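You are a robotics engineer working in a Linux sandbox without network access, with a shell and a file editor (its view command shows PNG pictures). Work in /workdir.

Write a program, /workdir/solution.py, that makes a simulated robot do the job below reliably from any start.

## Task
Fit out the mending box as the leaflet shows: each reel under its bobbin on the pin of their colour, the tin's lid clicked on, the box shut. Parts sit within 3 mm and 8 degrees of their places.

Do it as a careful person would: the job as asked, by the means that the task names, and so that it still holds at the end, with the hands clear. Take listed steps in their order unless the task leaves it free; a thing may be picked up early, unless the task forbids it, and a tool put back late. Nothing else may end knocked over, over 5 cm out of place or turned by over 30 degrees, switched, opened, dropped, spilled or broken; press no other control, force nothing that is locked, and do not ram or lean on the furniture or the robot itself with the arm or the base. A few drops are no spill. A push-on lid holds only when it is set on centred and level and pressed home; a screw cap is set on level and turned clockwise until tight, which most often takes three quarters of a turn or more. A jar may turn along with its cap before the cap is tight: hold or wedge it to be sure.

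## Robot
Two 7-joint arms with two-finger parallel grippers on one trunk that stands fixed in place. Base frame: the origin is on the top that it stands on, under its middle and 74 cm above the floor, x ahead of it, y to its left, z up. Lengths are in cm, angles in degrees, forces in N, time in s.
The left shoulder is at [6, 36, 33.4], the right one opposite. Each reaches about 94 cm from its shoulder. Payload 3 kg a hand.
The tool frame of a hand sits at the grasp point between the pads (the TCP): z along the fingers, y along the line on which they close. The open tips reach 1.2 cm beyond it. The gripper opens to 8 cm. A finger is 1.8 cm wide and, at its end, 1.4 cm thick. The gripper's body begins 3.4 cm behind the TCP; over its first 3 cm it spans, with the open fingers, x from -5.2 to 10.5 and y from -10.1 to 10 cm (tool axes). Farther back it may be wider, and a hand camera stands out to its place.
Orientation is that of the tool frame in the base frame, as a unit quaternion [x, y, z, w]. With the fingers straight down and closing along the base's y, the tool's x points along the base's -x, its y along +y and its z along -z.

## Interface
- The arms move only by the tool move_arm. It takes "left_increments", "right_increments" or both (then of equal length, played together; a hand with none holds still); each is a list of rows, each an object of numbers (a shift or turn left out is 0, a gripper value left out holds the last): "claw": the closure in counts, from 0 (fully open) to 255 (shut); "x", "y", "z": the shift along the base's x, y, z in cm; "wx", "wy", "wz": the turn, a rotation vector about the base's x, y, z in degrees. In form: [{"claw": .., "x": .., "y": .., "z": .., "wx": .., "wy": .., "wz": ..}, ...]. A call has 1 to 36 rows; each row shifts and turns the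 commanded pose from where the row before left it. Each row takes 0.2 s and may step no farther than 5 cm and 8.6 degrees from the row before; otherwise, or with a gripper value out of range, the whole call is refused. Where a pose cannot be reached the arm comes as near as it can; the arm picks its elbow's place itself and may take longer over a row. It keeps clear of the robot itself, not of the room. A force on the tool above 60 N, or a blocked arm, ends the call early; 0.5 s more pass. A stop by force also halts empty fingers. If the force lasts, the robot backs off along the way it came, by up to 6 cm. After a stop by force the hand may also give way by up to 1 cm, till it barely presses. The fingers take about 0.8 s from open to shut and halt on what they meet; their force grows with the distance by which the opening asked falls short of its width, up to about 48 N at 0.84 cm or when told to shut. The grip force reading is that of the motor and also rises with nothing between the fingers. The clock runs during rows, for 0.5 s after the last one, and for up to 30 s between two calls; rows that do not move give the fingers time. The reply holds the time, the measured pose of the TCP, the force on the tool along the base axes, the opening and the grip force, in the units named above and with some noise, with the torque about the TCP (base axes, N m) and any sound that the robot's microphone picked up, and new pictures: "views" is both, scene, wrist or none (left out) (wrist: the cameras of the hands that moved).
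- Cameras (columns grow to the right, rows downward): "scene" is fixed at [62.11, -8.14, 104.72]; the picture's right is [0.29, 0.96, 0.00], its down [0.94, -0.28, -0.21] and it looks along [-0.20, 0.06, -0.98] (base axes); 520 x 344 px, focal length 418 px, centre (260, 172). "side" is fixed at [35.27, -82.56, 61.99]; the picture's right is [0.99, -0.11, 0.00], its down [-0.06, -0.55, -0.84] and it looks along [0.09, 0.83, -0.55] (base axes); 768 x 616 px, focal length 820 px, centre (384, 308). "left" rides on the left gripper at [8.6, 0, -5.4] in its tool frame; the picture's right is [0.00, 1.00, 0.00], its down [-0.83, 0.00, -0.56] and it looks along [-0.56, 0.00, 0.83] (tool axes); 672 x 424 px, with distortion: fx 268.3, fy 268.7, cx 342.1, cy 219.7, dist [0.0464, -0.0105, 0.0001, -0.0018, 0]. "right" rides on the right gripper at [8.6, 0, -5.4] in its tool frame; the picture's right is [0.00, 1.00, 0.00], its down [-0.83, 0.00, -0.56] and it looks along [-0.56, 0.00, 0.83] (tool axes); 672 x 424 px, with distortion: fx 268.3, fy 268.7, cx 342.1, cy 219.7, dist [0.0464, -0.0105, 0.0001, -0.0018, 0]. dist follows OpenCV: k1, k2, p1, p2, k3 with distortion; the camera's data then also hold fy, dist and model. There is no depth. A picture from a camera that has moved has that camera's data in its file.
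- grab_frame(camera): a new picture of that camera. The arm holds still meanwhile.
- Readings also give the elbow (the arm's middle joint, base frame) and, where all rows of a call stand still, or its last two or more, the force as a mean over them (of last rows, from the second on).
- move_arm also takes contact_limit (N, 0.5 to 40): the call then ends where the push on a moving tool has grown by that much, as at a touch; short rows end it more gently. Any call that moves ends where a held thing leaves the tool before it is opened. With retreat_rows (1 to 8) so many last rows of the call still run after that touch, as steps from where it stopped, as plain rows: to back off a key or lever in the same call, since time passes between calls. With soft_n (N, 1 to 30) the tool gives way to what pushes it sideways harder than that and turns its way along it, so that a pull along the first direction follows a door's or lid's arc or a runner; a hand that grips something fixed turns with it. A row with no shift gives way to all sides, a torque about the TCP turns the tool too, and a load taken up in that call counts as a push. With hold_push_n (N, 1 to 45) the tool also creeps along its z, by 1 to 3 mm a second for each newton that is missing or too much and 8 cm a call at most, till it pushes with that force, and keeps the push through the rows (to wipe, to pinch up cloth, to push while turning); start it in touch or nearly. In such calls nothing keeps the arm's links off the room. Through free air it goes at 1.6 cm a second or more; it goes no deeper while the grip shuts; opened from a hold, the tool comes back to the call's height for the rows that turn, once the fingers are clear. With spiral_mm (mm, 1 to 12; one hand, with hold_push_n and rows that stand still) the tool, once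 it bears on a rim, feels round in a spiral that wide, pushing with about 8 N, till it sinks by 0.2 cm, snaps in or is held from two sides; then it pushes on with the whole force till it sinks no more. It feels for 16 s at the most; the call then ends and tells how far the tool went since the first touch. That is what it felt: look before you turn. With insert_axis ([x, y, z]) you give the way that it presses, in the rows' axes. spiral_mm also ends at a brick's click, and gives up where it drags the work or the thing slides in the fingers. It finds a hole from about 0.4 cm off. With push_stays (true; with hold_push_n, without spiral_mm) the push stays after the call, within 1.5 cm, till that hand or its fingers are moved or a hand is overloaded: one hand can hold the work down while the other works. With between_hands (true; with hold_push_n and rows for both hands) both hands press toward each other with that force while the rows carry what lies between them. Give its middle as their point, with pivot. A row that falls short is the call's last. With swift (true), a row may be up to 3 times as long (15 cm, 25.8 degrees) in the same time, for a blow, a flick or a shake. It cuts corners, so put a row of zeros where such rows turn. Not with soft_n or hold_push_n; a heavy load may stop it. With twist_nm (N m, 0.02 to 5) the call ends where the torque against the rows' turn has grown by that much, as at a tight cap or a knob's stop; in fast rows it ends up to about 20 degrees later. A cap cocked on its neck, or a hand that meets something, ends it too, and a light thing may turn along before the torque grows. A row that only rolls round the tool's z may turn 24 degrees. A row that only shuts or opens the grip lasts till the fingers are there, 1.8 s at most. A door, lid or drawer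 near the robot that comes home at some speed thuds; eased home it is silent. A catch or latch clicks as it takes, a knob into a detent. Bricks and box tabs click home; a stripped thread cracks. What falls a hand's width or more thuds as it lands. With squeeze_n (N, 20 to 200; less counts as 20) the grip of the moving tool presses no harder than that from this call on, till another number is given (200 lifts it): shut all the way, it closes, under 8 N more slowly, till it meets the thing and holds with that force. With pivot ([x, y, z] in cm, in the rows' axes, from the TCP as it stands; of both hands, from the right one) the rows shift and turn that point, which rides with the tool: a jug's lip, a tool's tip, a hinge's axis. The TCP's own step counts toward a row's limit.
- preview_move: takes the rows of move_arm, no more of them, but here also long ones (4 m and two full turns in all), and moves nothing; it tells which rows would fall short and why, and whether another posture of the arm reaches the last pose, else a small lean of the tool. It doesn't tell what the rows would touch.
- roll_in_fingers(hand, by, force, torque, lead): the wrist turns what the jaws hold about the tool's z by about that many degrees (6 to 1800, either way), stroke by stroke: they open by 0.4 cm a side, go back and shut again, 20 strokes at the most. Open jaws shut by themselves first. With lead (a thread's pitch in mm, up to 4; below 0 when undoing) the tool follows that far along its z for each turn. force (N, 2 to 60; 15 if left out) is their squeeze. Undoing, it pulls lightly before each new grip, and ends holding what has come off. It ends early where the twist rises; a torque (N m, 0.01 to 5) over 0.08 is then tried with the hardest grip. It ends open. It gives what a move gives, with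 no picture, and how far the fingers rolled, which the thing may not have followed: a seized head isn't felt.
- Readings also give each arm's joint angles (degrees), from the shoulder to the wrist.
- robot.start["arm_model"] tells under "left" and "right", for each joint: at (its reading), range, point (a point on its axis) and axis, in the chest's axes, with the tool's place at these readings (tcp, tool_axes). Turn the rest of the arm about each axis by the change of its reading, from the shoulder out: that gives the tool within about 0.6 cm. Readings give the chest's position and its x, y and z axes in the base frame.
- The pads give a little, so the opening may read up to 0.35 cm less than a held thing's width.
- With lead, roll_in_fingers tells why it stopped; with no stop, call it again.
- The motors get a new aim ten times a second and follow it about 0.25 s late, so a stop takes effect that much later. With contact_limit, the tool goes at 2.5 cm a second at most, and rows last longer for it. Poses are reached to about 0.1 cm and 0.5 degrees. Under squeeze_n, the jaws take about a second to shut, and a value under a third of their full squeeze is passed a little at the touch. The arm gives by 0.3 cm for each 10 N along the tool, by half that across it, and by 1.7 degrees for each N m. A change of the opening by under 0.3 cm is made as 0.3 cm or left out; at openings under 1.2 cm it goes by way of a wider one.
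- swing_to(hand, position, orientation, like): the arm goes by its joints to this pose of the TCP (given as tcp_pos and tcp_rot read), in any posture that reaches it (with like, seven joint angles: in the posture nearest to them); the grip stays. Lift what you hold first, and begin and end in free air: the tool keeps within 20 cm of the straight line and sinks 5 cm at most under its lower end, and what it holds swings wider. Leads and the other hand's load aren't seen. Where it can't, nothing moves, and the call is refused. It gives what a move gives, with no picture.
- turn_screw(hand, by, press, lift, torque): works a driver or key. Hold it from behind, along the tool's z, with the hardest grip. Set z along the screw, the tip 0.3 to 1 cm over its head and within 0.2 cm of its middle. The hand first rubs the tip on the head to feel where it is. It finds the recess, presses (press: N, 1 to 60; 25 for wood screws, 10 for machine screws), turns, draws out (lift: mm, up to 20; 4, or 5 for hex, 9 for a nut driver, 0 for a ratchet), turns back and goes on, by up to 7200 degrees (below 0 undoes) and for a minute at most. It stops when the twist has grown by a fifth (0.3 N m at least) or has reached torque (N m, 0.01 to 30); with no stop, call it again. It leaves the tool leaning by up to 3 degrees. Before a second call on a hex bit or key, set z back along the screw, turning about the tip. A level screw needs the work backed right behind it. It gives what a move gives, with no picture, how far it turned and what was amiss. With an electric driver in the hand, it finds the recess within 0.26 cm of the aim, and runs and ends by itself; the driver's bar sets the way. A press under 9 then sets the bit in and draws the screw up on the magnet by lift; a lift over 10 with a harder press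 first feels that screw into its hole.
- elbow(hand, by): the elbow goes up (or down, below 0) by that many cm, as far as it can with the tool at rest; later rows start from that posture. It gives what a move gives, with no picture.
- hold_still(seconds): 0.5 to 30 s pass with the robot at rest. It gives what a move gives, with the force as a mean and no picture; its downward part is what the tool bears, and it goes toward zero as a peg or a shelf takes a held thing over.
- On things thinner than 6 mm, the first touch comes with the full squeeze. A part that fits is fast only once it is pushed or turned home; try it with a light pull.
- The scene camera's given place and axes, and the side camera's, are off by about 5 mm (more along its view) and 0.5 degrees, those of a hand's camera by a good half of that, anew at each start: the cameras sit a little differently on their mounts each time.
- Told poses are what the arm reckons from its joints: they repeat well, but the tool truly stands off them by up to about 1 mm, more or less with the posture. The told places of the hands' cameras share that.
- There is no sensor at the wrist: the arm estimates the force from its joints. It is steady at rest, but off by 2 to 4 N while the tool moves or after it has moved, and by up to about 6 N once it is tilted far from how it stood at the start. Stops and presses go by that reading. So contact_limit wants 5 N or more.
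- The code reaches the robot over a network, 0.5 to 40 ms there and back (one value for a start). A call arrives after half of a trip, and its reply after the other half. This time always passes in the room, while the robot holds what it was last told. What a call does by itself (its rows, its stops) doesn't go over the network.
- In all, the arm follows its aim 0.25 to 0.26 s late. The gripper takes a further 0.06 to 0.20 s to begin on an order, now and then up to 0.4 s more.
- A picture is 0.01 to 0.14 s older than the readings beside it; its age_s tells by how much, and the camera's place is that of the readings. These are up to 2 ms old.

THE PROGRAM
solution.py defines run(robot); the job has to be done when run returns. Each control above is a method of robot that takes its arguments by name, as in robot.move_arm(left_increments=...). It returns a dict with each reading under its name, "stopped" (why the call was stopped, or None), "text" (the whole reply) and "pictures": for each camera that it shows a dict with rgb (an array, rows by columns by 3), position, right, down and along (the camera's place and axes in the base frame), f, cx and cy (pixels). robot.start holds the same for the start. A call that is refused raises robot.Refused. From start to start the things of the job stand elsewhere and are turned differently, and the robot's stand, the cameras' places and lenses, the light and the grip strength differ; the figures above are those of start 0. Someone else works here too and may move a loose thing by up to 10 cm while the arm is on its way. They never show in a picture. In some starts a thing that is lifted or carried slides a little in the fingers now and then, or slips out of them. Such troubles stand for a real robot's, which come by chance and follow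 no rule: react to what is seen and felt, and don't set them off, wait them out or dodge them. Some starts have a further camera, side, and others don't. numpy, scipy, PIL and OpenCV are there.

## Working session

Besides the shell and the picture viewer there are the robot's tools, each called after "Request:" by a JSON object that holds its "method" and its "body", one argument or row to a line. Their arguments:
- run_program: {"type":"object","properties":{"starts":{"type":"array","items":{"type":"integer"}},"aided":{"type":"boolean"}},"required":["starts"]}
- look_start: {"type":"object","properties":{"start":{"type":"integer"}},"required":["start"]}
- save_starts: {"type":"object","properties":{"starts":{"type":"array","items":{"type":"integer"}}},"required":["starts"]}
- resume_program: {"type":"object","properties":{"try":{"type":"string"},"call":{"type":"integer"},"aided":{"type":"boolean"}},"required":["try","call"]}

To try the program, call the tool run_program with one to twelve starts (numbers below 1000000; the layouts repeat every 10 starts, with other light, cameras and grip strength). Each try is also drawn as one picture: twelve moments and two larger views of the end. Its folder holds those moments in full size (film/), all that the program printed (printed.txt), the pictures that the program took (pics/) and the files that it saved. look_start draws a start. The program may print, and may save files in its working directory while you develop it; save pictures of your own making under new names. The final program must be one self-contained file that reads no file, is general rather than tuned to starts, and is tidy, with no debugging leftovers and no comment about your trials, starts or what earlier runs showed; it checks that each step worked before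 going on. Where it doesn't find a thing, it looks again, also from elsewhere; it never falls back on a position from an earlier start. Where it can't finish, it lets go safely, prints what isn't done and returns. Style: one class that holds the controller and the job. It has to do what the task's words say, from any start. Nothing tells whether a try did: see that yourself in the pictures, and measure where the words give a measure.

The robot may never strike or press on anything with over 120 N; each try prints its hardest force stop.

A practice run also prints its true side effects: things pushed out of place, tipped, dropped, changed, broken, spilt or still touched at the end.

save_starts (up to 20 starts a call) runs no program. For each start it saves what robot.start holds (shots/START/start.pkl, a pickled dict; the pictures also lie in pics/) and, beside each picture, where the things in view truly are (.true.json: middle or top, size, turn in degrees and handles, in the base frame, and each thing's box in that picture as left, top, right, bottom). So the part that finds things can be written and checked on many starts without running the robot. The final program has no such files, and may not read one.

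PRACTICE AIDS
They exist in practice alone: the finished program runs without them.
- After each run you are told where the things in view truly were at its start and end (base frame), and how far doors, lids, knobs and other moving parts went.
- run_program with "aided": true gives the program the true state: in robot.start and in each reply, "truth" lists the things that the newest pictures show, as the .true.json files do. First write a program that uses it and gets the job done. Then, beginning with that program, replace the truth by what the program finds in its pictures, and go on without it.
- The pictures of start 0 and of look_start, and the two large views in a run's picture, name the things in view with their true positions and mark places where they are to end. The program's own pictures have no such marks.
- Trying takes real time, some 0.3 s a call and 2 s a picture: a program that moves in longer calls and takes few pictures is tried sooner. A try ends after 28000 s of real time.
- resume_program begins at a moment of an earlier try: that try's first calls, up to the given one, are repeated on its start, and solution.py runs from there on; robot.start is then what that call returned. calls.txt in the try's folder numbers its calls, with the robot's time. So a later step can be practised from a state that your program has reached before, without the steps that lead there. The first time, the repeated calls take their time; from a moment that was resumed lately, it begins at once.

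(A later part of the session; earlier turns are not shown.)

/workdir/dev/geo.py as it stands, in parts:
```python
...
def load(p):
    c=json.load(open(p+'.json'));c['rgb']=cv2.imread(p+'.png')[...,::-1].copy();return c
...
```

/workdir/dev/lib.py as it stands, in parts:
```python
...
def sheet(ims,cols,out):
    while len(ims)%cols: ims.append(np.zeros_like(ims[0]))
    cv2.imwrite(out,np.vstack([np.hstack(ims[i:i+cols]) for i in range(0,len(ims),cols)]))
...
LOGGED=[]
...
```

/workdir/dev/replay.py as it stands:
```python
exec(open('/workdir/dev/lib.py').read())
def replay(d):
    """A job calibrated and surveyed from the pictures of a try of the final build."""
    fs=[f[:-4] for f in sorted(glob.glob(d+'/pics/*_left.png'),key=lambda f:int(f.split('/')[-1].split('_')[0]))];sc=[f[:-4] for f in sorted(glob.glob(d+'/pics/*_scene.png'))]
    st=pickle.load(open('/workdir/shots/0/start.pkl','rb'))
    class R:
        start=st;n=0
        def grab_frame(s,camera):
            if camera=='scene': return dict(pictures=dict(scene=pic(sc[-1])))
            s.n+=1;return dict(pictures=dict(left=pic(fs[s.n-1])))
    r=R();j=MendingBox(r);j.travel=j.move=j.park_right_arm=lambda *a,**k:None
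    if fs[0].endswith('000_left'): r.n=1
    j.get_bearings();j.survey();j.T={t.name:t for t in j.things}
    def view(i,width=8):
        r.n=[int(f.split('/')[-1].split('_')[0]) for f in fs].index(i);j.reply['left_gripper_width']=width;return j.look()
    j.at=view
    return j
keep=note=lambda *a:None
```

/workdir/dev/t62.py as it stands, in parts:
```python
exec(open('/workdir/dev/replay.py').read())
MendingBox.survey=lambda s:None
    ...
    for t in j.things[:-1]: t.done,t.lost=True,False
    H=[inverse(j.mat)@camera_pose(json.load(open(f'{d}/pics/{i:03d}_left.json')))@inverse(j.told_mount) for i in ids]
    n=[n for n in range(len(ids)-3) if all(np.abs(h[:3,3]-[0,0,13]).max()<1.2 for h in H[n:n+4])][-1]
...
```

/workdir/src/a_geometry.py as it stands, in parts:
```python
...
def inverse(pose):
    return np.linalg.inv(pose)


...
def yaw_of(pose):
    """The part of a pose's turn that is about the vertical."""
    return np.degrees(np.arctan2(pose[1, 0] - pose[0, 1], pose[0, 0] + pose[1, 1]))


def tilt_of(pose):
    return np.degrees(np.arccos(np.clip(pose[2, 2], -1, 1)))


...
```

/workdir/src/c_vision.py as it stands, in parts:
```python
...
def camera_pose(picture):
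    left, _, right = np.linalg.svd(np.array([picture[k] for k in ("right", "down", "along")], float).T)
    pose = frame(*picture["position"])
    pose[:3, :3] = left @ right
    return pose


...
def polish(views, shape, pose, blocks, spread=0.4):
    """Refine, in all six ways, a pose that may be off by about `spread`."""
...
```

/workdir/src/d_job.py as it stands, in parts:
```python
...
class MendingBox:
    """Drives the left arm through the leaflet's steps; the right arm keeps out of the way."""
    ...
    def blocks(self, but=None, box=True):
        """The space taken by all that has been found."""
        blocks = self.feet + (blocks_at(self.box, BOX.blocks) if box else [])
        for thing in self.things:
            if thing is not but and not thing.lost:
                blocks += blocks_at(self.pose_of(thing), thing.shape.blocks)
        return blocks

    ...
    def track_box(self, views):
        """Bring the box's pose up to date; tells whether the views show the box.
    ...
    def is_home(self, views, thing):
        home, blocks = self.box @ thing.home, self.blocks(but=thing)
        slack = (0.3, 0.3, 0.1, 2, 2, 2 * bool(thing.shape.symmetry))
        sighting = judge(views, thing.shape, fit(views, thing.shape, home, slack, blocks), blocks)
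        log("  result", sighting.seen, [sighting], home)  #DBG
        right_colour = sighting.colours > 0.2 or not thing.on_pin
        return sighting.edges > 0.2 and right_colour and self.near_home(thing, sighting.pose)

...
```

Request:
{"method": "run_program", "body": {
  "starts": [116,117,118,119,120,121,122,123,124,125,126,127]
}}

```text
start 116: the program ran to its end; ended at 591 s after 380 calls; force stops 0; side effects: none; picture: runs/044_start116/film.png
truly, at the start (base frame, cm): long divider middle [51.0, -2.9, 1.8], turned 42.0 degrees; short divider middle [49.3, -11.8, 1.8], turned 42.0 degrees; short divider middle [63.0, 0.5, 1.8], turned 42.0 degrees; red cotton reel middle [59.8, 31.3, 2.1], turned 42.0 degrees; red wound bobbin middle [59.6, 23.0, 0.9], turned 42.0 degrees; yellow cotton reel middle [51.4, 23.7, 2.1], turned 42.0 degrees; yellow wound bobbin middle [68.1, 30.6, 0.9], turned 42.0 degrees; green cotton reel middle [64.1, 35.1, 2.1], turned 42.0 degrees; green wound bobbin middle [55.4, 19.2, 0.9], turned 42.0 degrees; blue cotton reel middle [55.6, 27.5, 2.1], turned 42.0 degrees; blue wound bobbin middle [63.9, 26.8, 0.9], turned 42.0 degrees; pincushion middle [71.9, 24.7, 2.1], turned 42.0 degrees; round tape measure middle [60.8, 14.7, 1.2], turned 42.0 degrees; thread wax cake middle [77.0, 19.1, 1.2], turned 42.0 degrees; button tin middle [66.4, 19.7, 1.5], turned 42.0 degrees; thimble middle [67.7, 10.8, 1.4], turned 42.0 degrees
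truly, at the end (base frame, cm): long divider middle [42.3, 7.0, 2.3], turned 42.0 degrees; short divider middle [45.2, 9.7, 2.3], turned 132.0 degrees; short divider middle [39.3, 4.3, 2.3], turned 132.0 degrees; red cotton reel middle [32.4, 3.3, 2.6], turned -28.0 degrees; red wound bobbin middle [32.4, 3.3, 5.0], turned -31.0 degrees; yellow cotton reel middle [35.0, 5.7, 2.6], turned 99.0 degrees; yellow wound bobbin middle [35.0, 5.6, 5.0], turned -15.0 degrees; green cotton reel middle [44.5, 14.1, 2.6], turned -50.0 degrees; green wound bobbin middle [44.4, 14.1, 5.0], turned -103.0 degrees; blue cotton reel middle [47.1, 16.5, 2.6], turned 94.0 degrees; blue wound bobbin middle [47.0, 16.4, 5.0], turned -25.0 degrees; pincushion middle [38.9, -1.4, 2.6], turned 9.0 degrees; round tape measure middle [50.8, 9.5, 1.7], turned 22.0 degrees; thread wax cake middle [40.9, 10.9, 1.7], turned -41.0 degrees; button tin middle [44.8, 4.2, 2.0], turned 8.0 degrees; thimble middle [38.4, 8.7, 1.9], turned -14.0 degrees
green bobbin: it slipped out of the fingers

start 117: the program ran to its end; ended at 534 s after 355 calls; force stops 0; side effects: none; picture: runs/044_start117/film.png
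truly, at the start (base frame, cm): long divider middle [45.3, -6.4, 2.0], turned 40.0 degrees; short divider middle [43.3, -15.2, 2.0], turned 40.0 degrees; short divider middle [57.5, -3.5, 2.0], turned 40.0 degrees; red cotton reel middle [55.5, 27.4, 2.3], turned 40.0 degrees; red wound bobbin middle [55.0, 19.1, 1.1], turned 40.0 degrees; yellow cotton reel middle [46.7, 20.1, 2.3], turned 40.0 degrees; yellow wound bobbin middle [63.7, 26.4, 1.1], turned 40.0 degrees; green cotton reel middle [59.9, 31.0, 2.3], turned 40.0 degrees; green wound bobbin middle [50.6, 15.5, 1.1], turned 40.0 degrees; blue cotton reel middle [51.1, 23.8, 2.3], turned 40.0 degrees; blue wound bobbin middle [59.3, 22.8, 1.1], turned 40.0 degrees; pincushion middle [67.3, 20.3, 2.3], turned 40.0 degrees; round tape measure middle [55.8, 10.8, 1.4], turned 40.0 degrees; thread wax cake middle [72.1, 14.6, 1.4], turned 40.0 degrees; button tin middle [61.6, 15.5, 1.7], turned 40.0 degrees; thimble middle [62.5, 6.6, 1.6], turned 40.0 degrees
truly, at the end (base frame, cm): long divider middle [37.1, 3.8, 2.5], turned 40.0 degrees; short divider middle [40.2, 6.4, 2.5], turned 130.0 degrees; short divider middle [34.1, 1.3, 2.5], turned 130.0 degrees; red cotton reel middle [27.1, 0.5, 2.8], turned -33.0 degrees; red wound bobbin middle [27.0, 0.5, 5.2], turned -27.0 degrees; yellow cotton reel middle [29.9, 2.8, 2.8], turned 94.0 degrees; yellow wound bobbin middle [29.9, 2.8, 5.2], turned -20.0 degrees; green cotton reel middle [39.6, 10.9, 2.8], turned -50.0 degrees; green wound bobbin middle [39.6, 10.9, 5.2], turned 33.0 degrees; blue cotton reel middle [42.3, 13.2, 2.8], turned 94.0 degrees; blue wound bobbin middle [42.3, 13.1, 5.2], turned -31.0 degrees; pincushion middle [33.3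, -4.3, 2.8], turned 89.0 degrees; round tape measure middle [45.9, 6.0, 1.9], turned 18.0 degrees; thread wax cake middle [36.0, 8.0, 1.9], turned -42.0 degrees; button tin middle [39.7, 0.9, 2.2], turned 18.0 degrees; thimble middle [33.3, 5.6, 2.1], turned -13.0 degrees

start 118: the program ran to its end; ended at 552 s after 359 calls; force stops 0; side effects: none; picture: runs/044_start118/film.png
truly, at the start (base frame, cm): long divider middle [52.4, -1.8, 2.1], turned 43.0 degrees; short divider middle [50.9, -10.7, 2.1], turned 43.0 degrees; short divider middle [64.3, 1.9, 2.1], turned 43.0 degrees; red cotton reel middle [60.3, 32.6, 2.4], turned 43.0 degrees; red wound bobbin middle [60.3, 24.3, 1.2], turned 43.0 degrees; yellow cotton reel middle [52.0, 24.8, 2.4], turned 43.0 degrees; yellow wound bobbin middle [68.5, 32.2, 1.2], turned 43.0 degrees; green cotton reel middle [64.4, 36.5, 2.4], turned 43.0 degrees; green wound bobbin middle [56.1, 20.4, 1.2], turned 43.0 degrees; blue cotton reel middle [56.1, 28.7, 2.4], turned 43.0 degrees; blue wound bobbin middle [64.4, 28.3, 1.2], turned 43.0 degrees; pincushion middle [72.6, 26.3, 2.3], turned 43.0 degrees; round tape measure middle [61.7, 16.0, 1.5], turned 43.0 degrees; thread wax cake middle [77.7, 20.9, 1.5], turned 43.0 degrees; button tin middle [67.1, 21.2, 1.7], turned 43.0 degrees; thimble middle [68.7, 12.3, 1.7], turned 43.0 degrees
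truly, at the end (base frame, cm): long divider middle [43.2, 7.9, 2.6], turned 44.0 degrees; short divider middle [46.1, 10.7, 2.6], turned 134.0 degrees; short divider middle [40.3, 5.2, 2.6], turned 134.0 degrees; red cotton reel middle [33.3, 3.9, 2.9], turned -27.0 degrees; red wound bobbin middle [33.4, 3.9, 5.3], turned -30.0 degrees; yellow cotton reel middle [35.9, 6.4, 2.9], turned -35.0 degrees; yellow wound bobbin middle [36.0, 6.4, 5.3], turned -10.0 degrees; green cotton reel middle [45.2, 15.1, 2.9], turned -45.0 degrees; green wound bobbin middle [45.2, 15.0, 5.3], turned -30.0 degrees; blue cotton reel middle [47.8, 17.5, 2.9], turned 98.0 degrees; blue wound bobbin middle [47.8, 17.5, 5.3], turned -31.0 degrees; pincushion middle [40.0, -0.4, 2.8], turned 94.0 degrees; round tape measure middle [51.8, 10.7, 2.0], turned 103.0 degrees; thread wax cake middle [41.7, 11.8, 2.0], turned -36.0 degrees; button tin middle [45.8, 5.1, 2.2], turned -85.0 degrees; thimble middle [39.2, 9.4, 2.2], turned -9.0 degrees

start 119: the program ran to its end; ended at 567 s after 365 calls; force stops 0; side effects: none; picture: runs/044_start119/film.png
truly, at the start (base frame, cm): long divider middle [49.3, -5.3, 1.5], turned 41.0 degrees; short divider middle [47.4, -14.2, 1.5], turned 41.0 degrees; short divider middle [61.4, -2.2, 1.5], turned 41.0 degrees; red cotton reel middle [59.0, 28.6, 1.8], turned 41.0 degrees; red wound bobbin middle [58.6, 20.4, 0.6], turned 41.0 degrees; yellow cotton reel middle [50.3, 21.2, 1.8], turned 41.0 degrees; yellow wound bobbin middle [67.2, 27.8, 0.6], turned 41.0 degrees; green cotton reel middle [63.3, 32.3, 1.8], turned 41.0 degrees; green wound bobbin middle [54.2, 16.7, 0.6], turned 41.0 degrees; blue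 cotton reel middle [54.7, 24.9, 1.8], turned 41.0 degrees; blue wound bobbin middle [62.9, 24.1, 0.6], turned 41.0 degrees; pincushion middle [70.9, 21.7, 1.7], turned 41.0 degrees; round tape measure middle [59.5, 12.0, 0.9], turned 41.0 degrees; thread wax cake middle [75.8, 16.0, 0.9], turned 41.0 degrees; button tin middle [65.2, 16.9, 1.1], turned 41.0 degrees; thimble middle [66.3, 7.9, 1.1], turned 41.0 degrees
truly, at the end (base frame, cm): long divider middle [41.1, 4.5, 2.0], turned 42.0 degrees; short divider middle [44.1, 7.2, 2.0], turned 132.0 degrees; short divider middle [38.1, 1.8, 2.0], turned 132.0 degrees; red cotton reel middle [31.2, 0.7, 2.3], turned -22.0 degrees; red wound bobbin middle [31.2, 0.7, 4.7], turned -30.0 degrees; yellow cotton reel middle [33.8, 3.2, 2.3], turned -85.0 degrees; yellow wound bobbin middle [33.8, 3.1, 4.7], turned -14.0 degrees; green cotton reel middle [43.2, 11.6, 2.3], turned -49.0 degrees; green wound bobbin middle [43.2, 11.6, 4.7], turned 25.0 degrees; blue cotton reel middle [45.9, 14.0, 2.3], turned 95.0 degrees; blue wound bobbin middle [45.9, 14.0, 4.7], turned -35.0 degrees; pincushion middle [37.6, -3.7, 2.2], turned 90.0 degrees; round tape measure middle [49.6, 7.0, 1.4], turned 20.0 degrees; thread wax cake middle [39.8, 8.5, 1.4], turned -39.0 degrees; button tin middle [43.6, 1.7, 1.6], turned 18.0 degrees; thimble middle [37.2, 6.2, 1.6], turned -12.0 degrees

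start 120: the program ran to its end; ended at 557 s after 357 calls; force stops 0; side effects: none; picture: runs/044_start120/film.png
truly, at the start (base frame, cm): long divider middle [43.1, -8.0, 2.4], turned 39.0 degrees; short divider middle [41.0, -16.9, 2.4], turned 39.0 degrees; short divider middle [55.3, -5.3, 2.4], turned 39.0 degrees; red cotton reel middle [53.7, 25.6, 2.7], turned 39.0 degrees; red wound bobbin middle [53.0, 17.4, 1.5], turned 39.0 degrees; yellow cotton reel middle [44.8, 18.4, 2.7], turned 39.0 degrees; yellow wound bobbin middle [61.9, 24.5, 1.5], turned 39.0 degrees; green cotton reel middle [58.1, 29.2, 2.7], turned 39.0 degrees; green wound bobbin middle [48.6, 13.8, 1.5], turned 39.0 degrees; blue cotton reel middle [49.3, 22.0, 2.7], turned 39.0 degrees; blue wound bobbin middle [57.5, 21.0, 1.5], turned 39.0 degrees; pincushion middle [65.4, 18.4, 2.6], turned 39.0 degrees; round tape measure middle [53.8, 9.0, 1.8], turned 39.0 degrees; thread wax cake middle [70.2, 12.6, 1.8], turned 39.0 degrees; button tin middle [59.6, 13.7, 2.0], turned 39.0 degrees; thimble middle [60.5, 4.7, 2.0], turned 39.0 degrees
truly, at the end (base frame, cm): long divider middle [34.8, 2.2, 2.9], turned 39.0 degrees; short divider middle [38.0, 4.8, 2.9], turned 129.0 degrees; short divider middle [31.7, -0.3, 2.9], turned 129.0 degrees; red cotton reel middle [24.8, -1.1, 3.2], turned -33.0 degrees; red wound bobbin middle [24.7, -1.0, 5.6], turned -28.0 degrees; yellow cotton reel middle [27.6, 1.2, 3.2], turned 94.0 degrees; yellow wound bobbin middle [27.6, 1.2, 5.6], turned -25.0 degrees; green cotton reel middle [37.4, 9.2, 3.2], turned -50.0 degrees; green wound bobbin middle [37.3, 9.1, 5.6], turned -40.0 degrees; blue cotton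 reel middle [40.2, 11.5, 3.2], turned 94.0 degrees; blue wound bobbin middle [40.1, 11.4, 5.6], turned -35.0 degrees; pincushion middle [31.0, -5.8, 3.1], turned -89.0 degrees; round tape measure middle [43.6, 4.2, 2.3], turned -73.0 degrees; thread wax cake middle [33.8, 6.2, 2.3], turned -23.0 degrees; button tin middle [37.4, -0.8, 2.5], turned -81.0 degrees; thimble middle [31.1, 4.1, 2.5], turned -13.0 degrees

start 121: the program ran to its end; ended at 863 s after 498 calls; force stops 0; side effects: none; picture: runs/044_start121/film.png
truly, at the start (base frame, cm): long divider middle [44.9, -5.7, 2.1], turned 40.0 degrees; short divider middle [42.9, -14.6, 2.1], turned 40.0 degrees; short divider middle [57.1, -2.8, 2.1], turned 40.0 degrees; red cotton reel middle [55.0, 28.1, 2.4], turned 40.0 degrees; red wound bobbin middle [54.5, 19.8, 1.2], turned 40.0 degrees; yellow cotton reel middle [46.3, 20.8, 2.4], turned 40.0 degrees; yellow wound bobbin middle [63.2, 27.1, 1.2], turned 40.0 degrees; green cotton reel middle [59.4, 31.7, 2.4], turned 40.0 degrees; green wound bobbin middle [50.1, 16.2, 1.2], turned 40.0 degrees; blue cotton reel middle [50.7, 24.4, 2.4], turned 40.0 degrees; blue wound bobbin middle [58.9, 23.5, 1.2], turned 40.0 degrees; pincushion middle [66.9, 21.0, 2.3], turned 40.0 degrees; round tape measure middle [55.4, 11.4, 1.5], turned 40.0 degrees; thread wax cake middle [71.7, 15.3, 1.5], turned 40.0 degrees; button tin middle [61.1, 16.2, 1.7], turned 40.0 degrees; thimble middle [62.1, 7.3, 1.7], turned 40.0 degrees
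truly, at the end (base frame, cm): long divider middle [37.0, 3.9, 2.6], turned 38.0 degrees; short divider middle [40.2, 6.4, 2.6], turned 128.0 degrees; short divider middle [33.9, 1.5, 2.6], turned 128.0 degrees; red cotton reel middle [26.9, 0.9, 2.9], turned -35.0 degrees; red wound bobbin middle [26.9, 0.9, 5.3], turned -35.0 degrees; yellow cotton reel middle [29.7, 3.1, 2.9], turned 92.0 degrees; yellow wound bobbin middle [29.7, 3.1, 5.3], turned -37.0 degrees; green cotton reel middle [39.6, 10.9, 2.9], turned -48.0 degrees; green wound bobbin middle [39.6, 10.9, 5.3], turned -43.0 degrees; blue cotton reel middle [42.4, 13.1, 2.9], turned 99.0 degrees; blue wound bobbin middle [42.5, 13.2, 5.3], turned -44.0 degrees; pincushion middle [33.0, -4.1, 2.8], turned 89.0 degrees; round tape measure middle [45.8, 6.1, 2.0], turned -2.0 degrees; thread wax cake middle [36.0, 8.1, 2.0], turned -44.0 degrees; button tin middle [39.5, 1.0, 2.2], turned 9.0 degrees; thimble middle [33.2, 5.9, 2.2], turned -11.0 degrees
second short divider: it slipped out of the fingers
box's lid: it does not sit in its place

start 122: the program ran to its end; ended at 555 s after 363 calls; force stops 0; side effects: none; picture: runs/044_start122/film.png
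truly, at the start (base frame, cm): long divider middle [47.0, -6.0, 2.3], turned 38.0 degrees; short divider middle [44.7, -14.8, 2.3], turned 38.0 degrees; short divider middle [59.2, -3.4, 2.3], turned 38.0 degrees; red cotton reel middle [57.9, 27.5, 2.6], turned 38.0 degrees; red wound bobbin middle [57.1, 19.3, 1.4], turned 38.0 degrees; yellow cotton reel middle [48.9, 20.4, 2.6], turned 38.0 degrees; yellow wound bobbin middle [66.1, 26.4, 1.4], turned 38.0 degrees; green cotton reel middle [62.3, 31.1, 2.6], turned 38.0 degrees; green wound bobbin middle [52.7, 15.7, 1.4], turned 38.0 degrees; blue cotton reel middle [53.4, 24.0, 2.6], turned 38.0 degrees; blue wound bobbin middle [61.6, 22.8, 1.4], turned 38.0 degrees; pincushion middle [69.6, 20.2, 2.5], turned 38.0 degrees; round tape measure middle [57.8, 10.9, 1.7], turned 38.0 degrees; thread wax cake middle [74.2, 14.3, 1.7], turned 38.0 degrees; button tin middle [63.7, 15.5, 1.9], turned 38.0 degrees; thimble middle [64.4, 6.6, 1.9], turned 38.0 degrees
truly, at the end (base frame, cm): long divider middle [39.1, 4.1, 2.8], turned 39.0 degrees; short divider middle [42.2, 6.7, 2.8], turned 129.0 degrees; short divider middle [35.9, 1.7, 2.8], turned 129.0 degrees; red cotton reel middle [28.9, 1.0, 3.1], turned -34.0 degrees; red wound bobbin middle [29.0, 0.9, 5.5], turned -27.0 degrees; yellow cotton reel middle [31.8, 3.2, 3.1], turned 94.0 degrees; yellow wound bobbin middle [31.7, 3.2, 5.5], turned -30.0 degrees; green cotton reel middle [41.6, 11.1, 3.1], turned -50.0 degrees; green wound bobbin middle [41.6, 11.1, 5.5], turned -34.0 degrees; blue cotton reel middle [44.4, 13.4, 3.1], turned 85.0 degrees; blue wound bobbin middle [44.4, 13.3, 5.5], turned -28.0 degrees; pincushion middle [35.1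, -3.9, 3.0], turned 89.0 degrees; round tape measure middle [47.8, 6.2, 2.2], turned -82.0 degrees; thread wax cake middle [37.9, 8.2, 2.2], turned -39.0 degrees; button tin middle [41.5, 1.2, 2.4], turned -90.0 degrees; thimble middle [35.3, 6.1, 2.4], turned -11.0 degrees

start 123: the program ran to its end; ended at 534 s after 350 calls; force stops 0; side effects: none; picture: runs/044_start123/film.png
truly, at the start (base frame, cm): long divider middle [46.4, -4.1, 2.0], turned 42.0 degrees; short divider middle [44.7, -13.0, 2.0], turned 42.0 degrees; short divider middle [58.4, -0.8, 2.0], turned 42.0 degrees; red cotton reel middle [55.4, 30.0, 2.3], turned 42.0 degrees; red wound bobbin middle [55.1, 21.8, 1.1], turned 42.0 degrees; yellow cotton reel middle [46.9, 22.5, 2.3], turned 42.0 degrees; yellow wound bobbin middle [63.7, 29.3, 1.1], turned 42.0 degrees; green cotton reel middle [59.7, 33.8, 2.3], turned 42.0 degrees; green wound bobbin middle [50.9, 18.0, 1.1], turned 42.0 degrees; blue cotton reel middle [51.2, 26.2, 2.3], turned 42.0 degrees; blue wound bobbin middle [59.4, 25.5, 1.1], turned 42.0 degrees; pincushion middle [67.5, 23.4, 2.3], turned 42.0 degrees; round tape measure middle [56.3, 13.4, 1.4], turned 42.0 degrees; thread wax cake middle [72.5, 17.8, 1.4], turned 42.0 degrees; button tin middle [61.9, 18.4, 1.7], turned 42.0 degrees; thimble middle [63.1, 9.5, 1.6], turned 42.0 degrees
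truly, at the end (base frame, cm): long divider middle [37.9, 5.9, 2.5], turned 41.0 degrees; short divider middle [41.0, 8.6, 2.5], turned 131.0 degrees; short divider middle [35.0, 3.3, 2.5], turned 131.0 degrees; red cotton reel middle [28.0, 2.3, 2.8], turned -23.0 degrees; red wound bobbin middle [28.0, 2.3, 5.2], turned -30.0 degrees; yellow cotton reel middle [30.7, 4.6, 2.8], turned 97.0 degrees; yellow wound bobbin middle [30.7, 4.6, 5.2], turned -25.0 degrees; green cotton reel middle [40.2, 13.0, 2.8], turned -51.0 degrees; green wound bobbin middle [40.2, 13.0, 5.2], turned -31.0 degrees; blue cotton reel middle [42.9, 15.4, 2.8], turned 93.0 degrees; blue wound bobbin middle [42.9, 15.3, 5.2], turned -31.0 degrees; pincushion middle [34.4, -2.3, 2.8], turned 9.0 degrees; round tape measure middle [46.6, 8.4, 1.9], turned 18.0 degrees; thread wax cake middle [36.7, 10.0, 1.9], turned -41.0 degrees; button tin middle [40.5, 3.1, 2.2], turned -78.0 degrees; thimble middle [34.1, 7.6, 2.1], turned -14.0 degrees

start 124: the program ran to its end; ended at 555 s after 358 calls; force stops 0; side effects: none; picture: runs/044_start124/film.png
truly, at the start (base frame, cm): long divider middle [51.6, 0.1, 1.6], turned 42.0 degrees; short divider middle [49.9, -8.8, 1.6], turned 42.0 degrees; short divider middle [63.7, 3.5, 1.6], turned 42.0 degrees; red cotton reel middle [60.6, 34.3, 1.9], turned 42.0 degrees; red wound bobbin middle [60.3, 26.0, 0.7], turned 42.0 degrees; yellow cotton reel middle [52.1, 26.7, 1.9], turned 42.0 degrees; yellow wound bobbin middle [68.9, 33.6, 0.7], turned 42.0 degrees; green cotton reel middle [64.9, 38.1, 1.9], turned 42.0 degrees; green wound bobbin middle [56.1, 22.2, 0.7], turned 42.0 degrees; blue cotton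 reel middle [56.3, 30.5, 1.9], turned 42.0 degrees; blue wound bobbin middle [64.6, 29.8, 0.7], turned 42.0 degrees; pincushion middle [72.7, 27.6, 1.8], turned 42.0 degrees; round tape measure middle [61.5, 17.6, 1.0], turned 42.0 degrees; thread wax cake middle [77.7, 22.0, 1.0], turned 42.0 degrees; button tin middle [67.1, 22.6, 1.2], turned 42.0 degrees; thimble middle [68.3, 13.7, 1.2], turned 42.0 degrees
truly, at the end (base frame, cm): long divider middle [43.1, 10.0, 2.1], turned 42.0 degrees; short divider middle [46.1, 12.7, 2.1], turned 132.0 degrees; short divider middle [40.1, 7.4, 2.1], turned 132.0 degrees; red cotton reel middle [33.2, 6.4, 2.4], turned -32.0 degrees; red wound bobbin middle [33.2, 6.4, 4.8], turned -30.0 degrees; yellow cotton reel middle [35.9, 8.8, 2.4], turned 94.0 degrees; yellow wound bobbin middle [35.9, 8.8, 4.8], turned -25.0 degrees; green cotton reel middle [45.3, 17.1, 2.4], turned -59.0 degrees; green wound bobbin middle [45.3, 17.2, 4.8], turned -25.0 degrees; blue cotton reel middle [48.0, 19.6, 2.4], turned 94.0 degrees; blue wound bobbin middle [48.0, 19.5, 4.8], turned -45.0 degrees; pincushion middle [39.6, 1.9, 2.3], turned -90.0 degrees; round tape measure middle [51.7, 12.5, 1.5], turned 18.0 degrees; thread wax cake middle [41.8, 14.1, 1.5], turned -41.0 degrees; button tin middle [45.6, 7.3, 1.7], turned 10.0 degrees; thimble middle [39.2, 11.8, 1.7], turned -14.0 degrees

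start 125: the program ran to its end; ended at 553 s after 358 calls; force stops 0; side effects: none; picture: runs/044_start125/film.png
truly, at the start (base frame, cm): long divider middle [51.1, -3.2, 1.5], turned 42.0 degrees; short divider middle [49.5, -12.1, 1.5], turned 42.0 degrees; short divider middle [63.1, 0.4, 1.5], turned 42.0 degrees; red cotton reel middle [59.6, 31.1, 1.8], turned 42.0 degrees; red wound bobbin middle [59.5, 22.8, 0.6], turned 42.0 degrees; yellow cotton reel middle [51.2, 23.4, 1.8], turned 42.0 degrees; yellow wound bobbin middle [67.9, 30.5, 0.6], turned 42.0 degrees; green cotton reel middle [63.8, 34.9, 1.8], turned 42.0 degrees; green wound bobbin middle [55.3, 19.0, 0.6], turned 42.0 degrees; blue cotton reel middle [55.4, 27.2, 1.8], turned 42.0 degrees; blue wound bobbin middle [63.7, 26.7, 0.6], turned 42.0 degrees; pincushion middle [71.8, 24.6, 1.8], turned 42.0 degrees; round tape measure middle [60.7, 14.5, 0.9], turned 42.0 degrees; thread wax cake middle [76.8, 19.1, 0.9], turned 42.0 degrees; button tin middle [66.2, 19.5, 1.2], turned 42.0 degrees; thimble middle [67.6, 10.6, 1.1], turned 42.0 degrees
truly, at the end (base frame, cm): long divider middle [42.4, 6.4, 2.0], turned 42.0 degrees; short divider middle [45.4, 9.2, 2.0], turned 132.0 degrees; short divider middle [39.5, 3.8, 2.0], turned 132.0 degrees; red cotton reel middle [32.5, 2.7, 2.3], turned -18.0 degrees; red wound bobbin middle [32.5, 2.6, 4.7], turned -28.0 degrees; yellow cotton reel middle [35.2, 5.1, 2.3], turned 99.0 degrees; yellow wound bobbin middle [35.2, 5.1, 4.7], turned -5.0 degrees; green cotton reel middle [44.4, 13.6, 2.3], turned -50.0 degrees; green wound bobbin middle [44.5, 13.6, 4.7], turned -30.0 degrees; blue cotton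 reel middle [47.1, 16.1, 2.3], turned 94.0 degrees; blue wound bobbin middle [47.2, 16.0, 4.7], turned -30.0 degrees; pincushion middle [39.1, -1.8, 2.3], turned -85.0 degrees; round tape measure middle [50.9, 9.1, 1.4], turned -78.0 degrees; thread wax cake middle [41.0, 10.5, 1.4], turned -36.0 degrees; button tin middle [45.0, 3.7, 1.7], turned 8.0 degrees; thimble middle [38.5, 8.2, 1.6], turned -8.0 degrees

start 126: the program ran to its end; ended at 550 s after 358 calls; force stops 0; side effects: none; picture: runs/044_start126/film.png
truly, at the start (base frame, cm): long divider middle [51.0, -2.8, 1.8], turned 42.0 degrees; short divider middle [49.3, -11.7, 1.8], turned 42.0 degrees; short divider middle [63.0, 0.5, 1.8], turned 42.0 degrees; red cotton reel middle [59.8, 31.3, 2.1], turned 42.0 degrees; red wound bobbin middle [59.6, 23.0, 0.9], turned 42.0 degrees; yellow cotton reel middle [51.4, 23.7, 2.1], turned 42.0 degrees; yellow wound bobbin middle [68.1, 30.6, 0.9], turned 42.0 degrees; green cotton reel middle [64.1, 35.1, 2.1], turned 42.0 degrees; green wound bobbin middle [55.4, 19.2, 0.9], turned 42.0 degrees; blue cotton reel middle [55.6, 27.5, 2.1], turned 42.0 degrees; blue wound bobbin middle [63.8, 26.8, 0.9], turned 42.0 degrees; pincushion middle [71.9, 24.7, 2.1], turned 42.0 degrees; round tape measure middle [60.8, 14.7, 1.2], turned 42.0 degrees; thread wax cake middle [77.0, 19.1, 1.2], turned 42.0 degrees; button tin middle [66.4, 19.7, 1.5], turned 42.0 degrees; thimble middle [67.6, 10.8, 1.4], turned 42.0 degrees
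truly, at the end (base frame, cm): long divider middle [42.3, 6.8, 2.3], turned 42.0 degrees; short divider middle [45.3, 9.6, 2.3], turned 132.0 degrees; short divider middle [39.3, 4.2, 2.3], turned 132.0 degrees; red cotton reel middle [32.4, 3.2, 2.6], turned -29.0 degrees; red wound bobbin middle [32.4, 3.2, 5.0], turned -31.0 degrees; yellow cotton reel middle [35.1, 5.6, 2.6], turned 98.0 degrees; yellow wound bobbin middle [35.1, 5.5, 5.0], turned -30.0 degrees; green cotton reel middle [44.5, 14.0, 2.6], turned -50.0 degrees; green wound bobbin middle [44.5, 14.0, 5.0], turned -35.0 degrees; blue cotton reel middle [47.2, 16.4, 2.6], turned 94.0 degrees; blue wound bobbin middle [47.2, 16.4, 5.0], turned -30.0 degrees; pincushion middle [38.9, -1.3, 2.6], turned 9.0 degrees; round tape measure middle [50.9, 9.5, 1.7], turned -78.0 degrees; thread wax cake middle [41.0, 10.9, 1.7], turned -41.0 degrees; button tin middle [44.9, 4.1, 2.0], turned 9.0 degrees; thimble middle [38.4, 8.6, 1.9], turned -13.0 degrees

start 127: the program ran to its end; ended at 558 s after 362 calls; force stops 0; side effects: none; picture: runs/044_start127/film.png
truly, at the start (base frame, cm): long divider middle [45.3, -6.4, 2.0], turned 40.0 degrees; short divider middle [43.3, -15.2, 2.0], turned 40.0 degrees; short divider middle [57.5, -3.5, 2.0], turned 40.0 degrees; red cotton reel middle [55.5, 27.4, 2.3], turned 40.0 degrees; red wound bobbin middle [55.0, 19.1, 1.1], turned 40.0 degrees; yellow cotton reel middle [46.7, 20.1, 2.3], turned 40.0 degrees; yellow wound bobbin middle [63.7, 26.4, 1.1], turned 40.0 degrees; green cotton reel middle [59.9, 31.0, 2.3], turned 40.0 degrees; green wound bobbin middle [50.6, 15.5, 1.1], turned 40.0 degrees; blue cotton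 reel middle [51.1, 23.8, 2.3], turned 40.0 degrees; blue wound bobbin middle [59.3, 22.8, 1.1], turned 40.0 degrees; pincushion middle [67.3, 20.3, 2.3], turned 40.0 degrees; round tape measure middle [55.8, 10.8, 1.4], turned 40.0 degrees; thread wax cake middle [72.1, 14.6, 1.4], turned 40.0 degrees; button tin middle [61.6, 15.5, 1.7], turned 40.0 degrees; thimble middle [62.5, 6.6, 1.6], turned 40.0 degrees
truly, at the end (base frame, cm): long divider middle [37.2, 3.7, 2.5], turned 39.0 degrees; short divider middle [40.2, 6.3, 2.5], turned 129.0 degrees; short divider middle [34.1, 1.2, 2.5], turned 129.0 degrees; red cotton reel middle [27.1, 0.4, 2.8], turned -23.0 degrees; red wound bobbin middle [27.1, 0.4, 5.2], turned -23.0 degrees; yellow cotton reel middle [29.9, 2.7, 2.8], turned 93.0 degrees; yellow wound bobbin middle [29.9, 2.7, 5.2], turned -15.0 degrees; green cotton reel middle [39.6, 10.7, 2.8], turned -50.0 degrees; green wound bobbin middle [39.6, 10.7, 5.2], turned -30.0 degrees; blue cotton reel middle [42.4, 13.0, 2.8], turned 94.0 degrees; blue wound bobbin middle [42.4, 13.0, 5.2], turned -27.0 degrees; pincushion middle [33.4, -4.4, 2.8], turned -91.0 degrees; round tape measure middle [45.9, 5.9, 1.9], turned -82.0 degrees; thread wax cake middle [36.0, 7.8, 1.9], turned -50.0 degrees; button tin middle [39.6, 0.8, 2.2], turned 98.0 degrees; thimble middle [33.4, 5.5, 2.1], turned -14.0 degrees
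```

```bash
cd /workdir; ps aux | grep "dev/" | grep -v grep | cut -c1-160; cmp solution.py old/final_candidate7.py && echo same; head -8 dev/lib.py | cut -c1-200; timeout 560 python3 dev/verify.py 'runs/044_*' 2>&1 | tail -14; cmp solution.py old/final_candidate7.py && echo same
```

```text
agent      537  0.0  0.0   6196  3652 ?        Ss   Jan04   0:00 bash /dev/fd/3
agent    15867  0.0  0.0   6196  3456 ?        S    03:18   0:00 bash /dev/fd/3
agent    15868  0.0  0.0   5936  2968 ?        S    03:18   0:00 bash /dev/fd/3
same
import json,time,glob,pickle,sys
exec(''.join(open('/workdir/src/'+f).read() for f in sorted(__import__('os').listdir('/workdir/src')) if f.endswith('.py')))
np.set_printoptions(precision=2,suppress=True,linewidth=170)
def pic(p):
    c=json.load(open(p+'.json'));c['rgb']=cv2.imread(p+'.png')[...,::-1].copy();return c
def draw(view,items,sc=2):
    im=cv2.resize(view.image[...,::-1].clip(0,255).astype(np.uint8),None,fx=sc,fy=sc,interpolation=cv2.INTER_CUBIC)
    for it in items:
start116 | tin's lid e0.67 off [0.1  0.11 0.04] tilt 0.7 yaw -0.0 | box's lid e0.63 off [-0.04  0.    0.03] tilt 0.1 yaw 0.4
start117 | tin's lid e0.65 off [ 0.01 -0.05  0.04] tilt 0.6 yaw 0.0 | box's lid e0.68 off [ 0.02 -0.    0.03] tilt 0.2 yaw 0.1
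start118 | tin's lid e0.67 off [-0.07  0.05  0.03] tilt 1.5 yaw -0.0 | box's lid e0.72 off [-0.05 -0.04 -0.03] tilt 0.0 yaw -0.0
start119 | tin's lid e0.68 off [0.01 0.06 0.02] tilt 0.9 yaw -0.0 | box's lid e0.69 off [ 0.04 -0.02  0.02] tilt 0.1 yaw -0.1
start120 | tin's lid e0.67 off [ 0.05 -0.03  0.02] tilt 0.9 yaw -0.0 | box's lid e0.68 off [ 0.01 -0.05  0.01] tilt 0.1 yaw 0.0
start121 | tin's lid e0.65 off [ 0.08 -0.08  0.12] tilt 0.4 yaw 0.0 | box's lid e0.66 off [ 0.03 -0.02 -0.  ] tilt 0.0 yaw 0.0
start122 | tin's lid e0.74 off [ 0.05 -0.02  0.03] tilt 0.7 yaw 0.0 | box's lid e0.73 off [ 0.06 -0.02  0.02] tilt 0.2 yaw -0.0
start123 | tin's lid e0.62 off [ 0.02  0.05 -0.05] tilt 0.6 yaw -0.0 | box's lid e0.64 off [ 0.   -0.04 -0.04] tilt 0.5 yaw -0.0
start124 | tin's lid e0.72 off [0.   0.06 0.04] tilt 0.4 yaw 0.0 | box's lid e0.68 off [ 0.01 -0.02  0.03] tilt 0.2 yaw 0.0
start125 | tin's lid e0.60 off [0.04 0.06 0.12] tilt 1.9 yaw 0.0 | box's lid e0.70 off [ 0.05 -0.04  0.03] tilt 0.1 yaw 0.0
start126 | tin's lid e0.70 off [0.06 0.06 0.01] tilt 0.9 yaw -0.0 | box's lid e0.69 off [-0.01  0.05  0.04] tilt 0.1 yaw -0.1
start127 | tin's lid e0.68 off [0.01 0.03 0.03] tilt 0.9 yaw -0.0 | box's lid e0.72 off [-0.04  0.01  0.02] tilt 0.1 yaw 0.2
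same
```

View /workdir/dev/a.png

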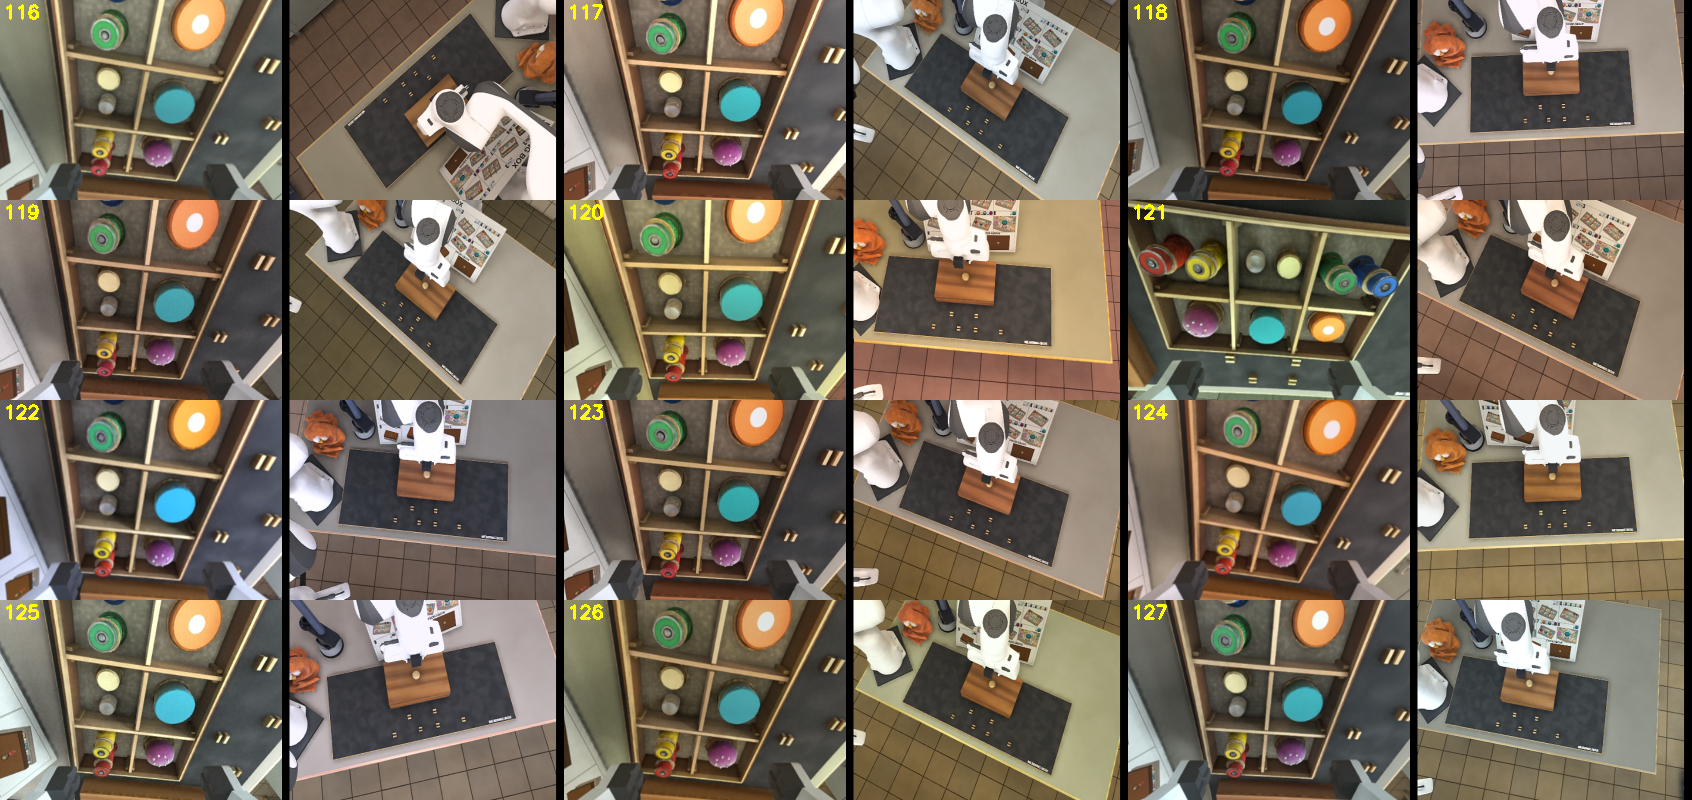

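```bash
cd /workdir; cat > dev/t63.py <<'E'
exec(open('/workdir/dev/replay.py').read())
MendingBox.survey=lambda s:None
d='runs/044_start121';j=replay(d);ids=sorted(int(f.split('/')[-1].split('_')[0]) for f in glob.glob(d+'/pics/*_left.png'))
for t in j.things[:-1]: t.done,t.lost=True,False
H=[inverse(j.mat)@camera_pose(json.load(open(f'{d}/pics/{i:03d}_left.json')))@inverse(j.told_mount) for i in ids]
for i,h in list(zip(ids,H))[-44:]: print(i,h[:3,3],round(yaw_of(h)),end=' | ')
print()
rnd=[n for n in range(len(ids)-48,len(ids)-3) if all(np.abs(h[:3,3]-[0,0,13]).max()<1.2 for h in H[n:n+4])]
n=rnd[0];j.track_box([j.at(i) for i in ids[n:n+4]]);b0=j.box;t=j.things[-1];b=j.blocks(but=t);home=b0@t.home
v=j.at(ids[rnd[1]-1],3.5);print(j.is_home([v],t),LOGGED[-1])
V=[j.at(i) for i in ids[rnd[1]:rnd[1]+4]];s=polish(V,t.shape,home,b,0.5);o=inverse(home)@s.pose;print('lid',s.edges,o[:3,3],yaw_of(o),tilt_of(o))
j.track_box([j.at(i) for i in ids[rnd[-1]:rnd[-1]+4]]);o=inverse(b0)@j.box;print('box later',o[:3,3],yaw_of(o))
sheet([cv2.resize(x.image[...,::-1].astype(np.uint8),(504,318)) for x in [j.at(ids[rnd[1]-2],3),v]+V],3,'dev/a.png')
E
python3 dev/t63.py
```

```text
422 [ 27.54 -14.02   1.31] -108 | 425 [ 27.53 -14.01   1.35] -108 | 428 [ 0.06 -3.7   7.65] -135 | 430 [ 0.07 -3.79  4.56] -135 | 432 [ 0.12 -3.89  3.66] -134 | 440 [ 0.02 -3.86  7.36] -134 | 442 [ 0.04  0.07 13.05] 94 | 444 [ 0.09  0.14 12.98] -176 | 446 [ 0.02  0.13 12.95] -86 | 449 [ 0.   -0.03 13.06] 4 | 452 [-26.92  -4.99   7.38] -180 | 454 [-27.01  -5.02   4.79] -180 | 456 [-26.99  -5.02   4.81] -180 | 459 [ 0.12 -0.98 14.01] -90 | 461 [ 0.03 -0.09  9.  ] -90 | 466 [0.02 0.   8.  ] -90 | 469 [ 0.08  0.01 10.59] -90 | 472 [ 0.06 -0.   12.97] 4 | 475 [ 0.08 -0.03 12.91] -86 | 477 [-0.    0.06 13.06] -176 | 479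 [ 0.08 -0.06 13.1 ] 94 | 481 [ 0.01  0.05 16.04] 94 | 483 [ 0.07  0.   16.01] -176 | 485 [-0.04  0.   16.02] -86 | 487 [-0.03 -0.02 15.97] 4 | 491 [ 0.11 -0.38 10.59] -92 | 493 [ 0.11 -0.47  8.  ] -91 | 495 [ 0.1  -0.45  8.01] -91 | 498 [ 0.14 -0.36 11.02] -91 | 506 [-27.01  -4.98  16.  ] 64 | 508 [-26.99  -5.03  15.98] 154 | 510 [-26.94  -5.    16.  ] -116 | 512 [-26.98  -5.03  15.97] -26 | 515 [ 0.16  0.   13.01] 4 | 517 [-0.   -0.02 12.99] -86 | 519 [ 0.05  0.07 13.01] -176 | 521 [ 0.04  0.05 13.01] 94 | 524 [-27.05  -4.96   7.51] -180 | 526 [-27.11  -5.04   4.8 ] -180 | 528 [-27.09  -5.04   4.79] 180 | 531 [ 0.08 -1.37 13.97] -92 | 533 [ 0.17 -0.46  9.07] -92 | 538 [ 0.17 -0.49  7.97] -92 | 541 [ 0.15 -0.45 10.51] -92 | 
False   result 191 e0.14 c0.99 n191 [ 0.02 -0.05 -0.03] yaw -0
lid 0.6401593086451984 [ 0.04 -0.53 -0.01] -0.9917374069415436 0.15026805528425224
box later [ 0.06 -0.47  0.01] -1.4149434106543186
```

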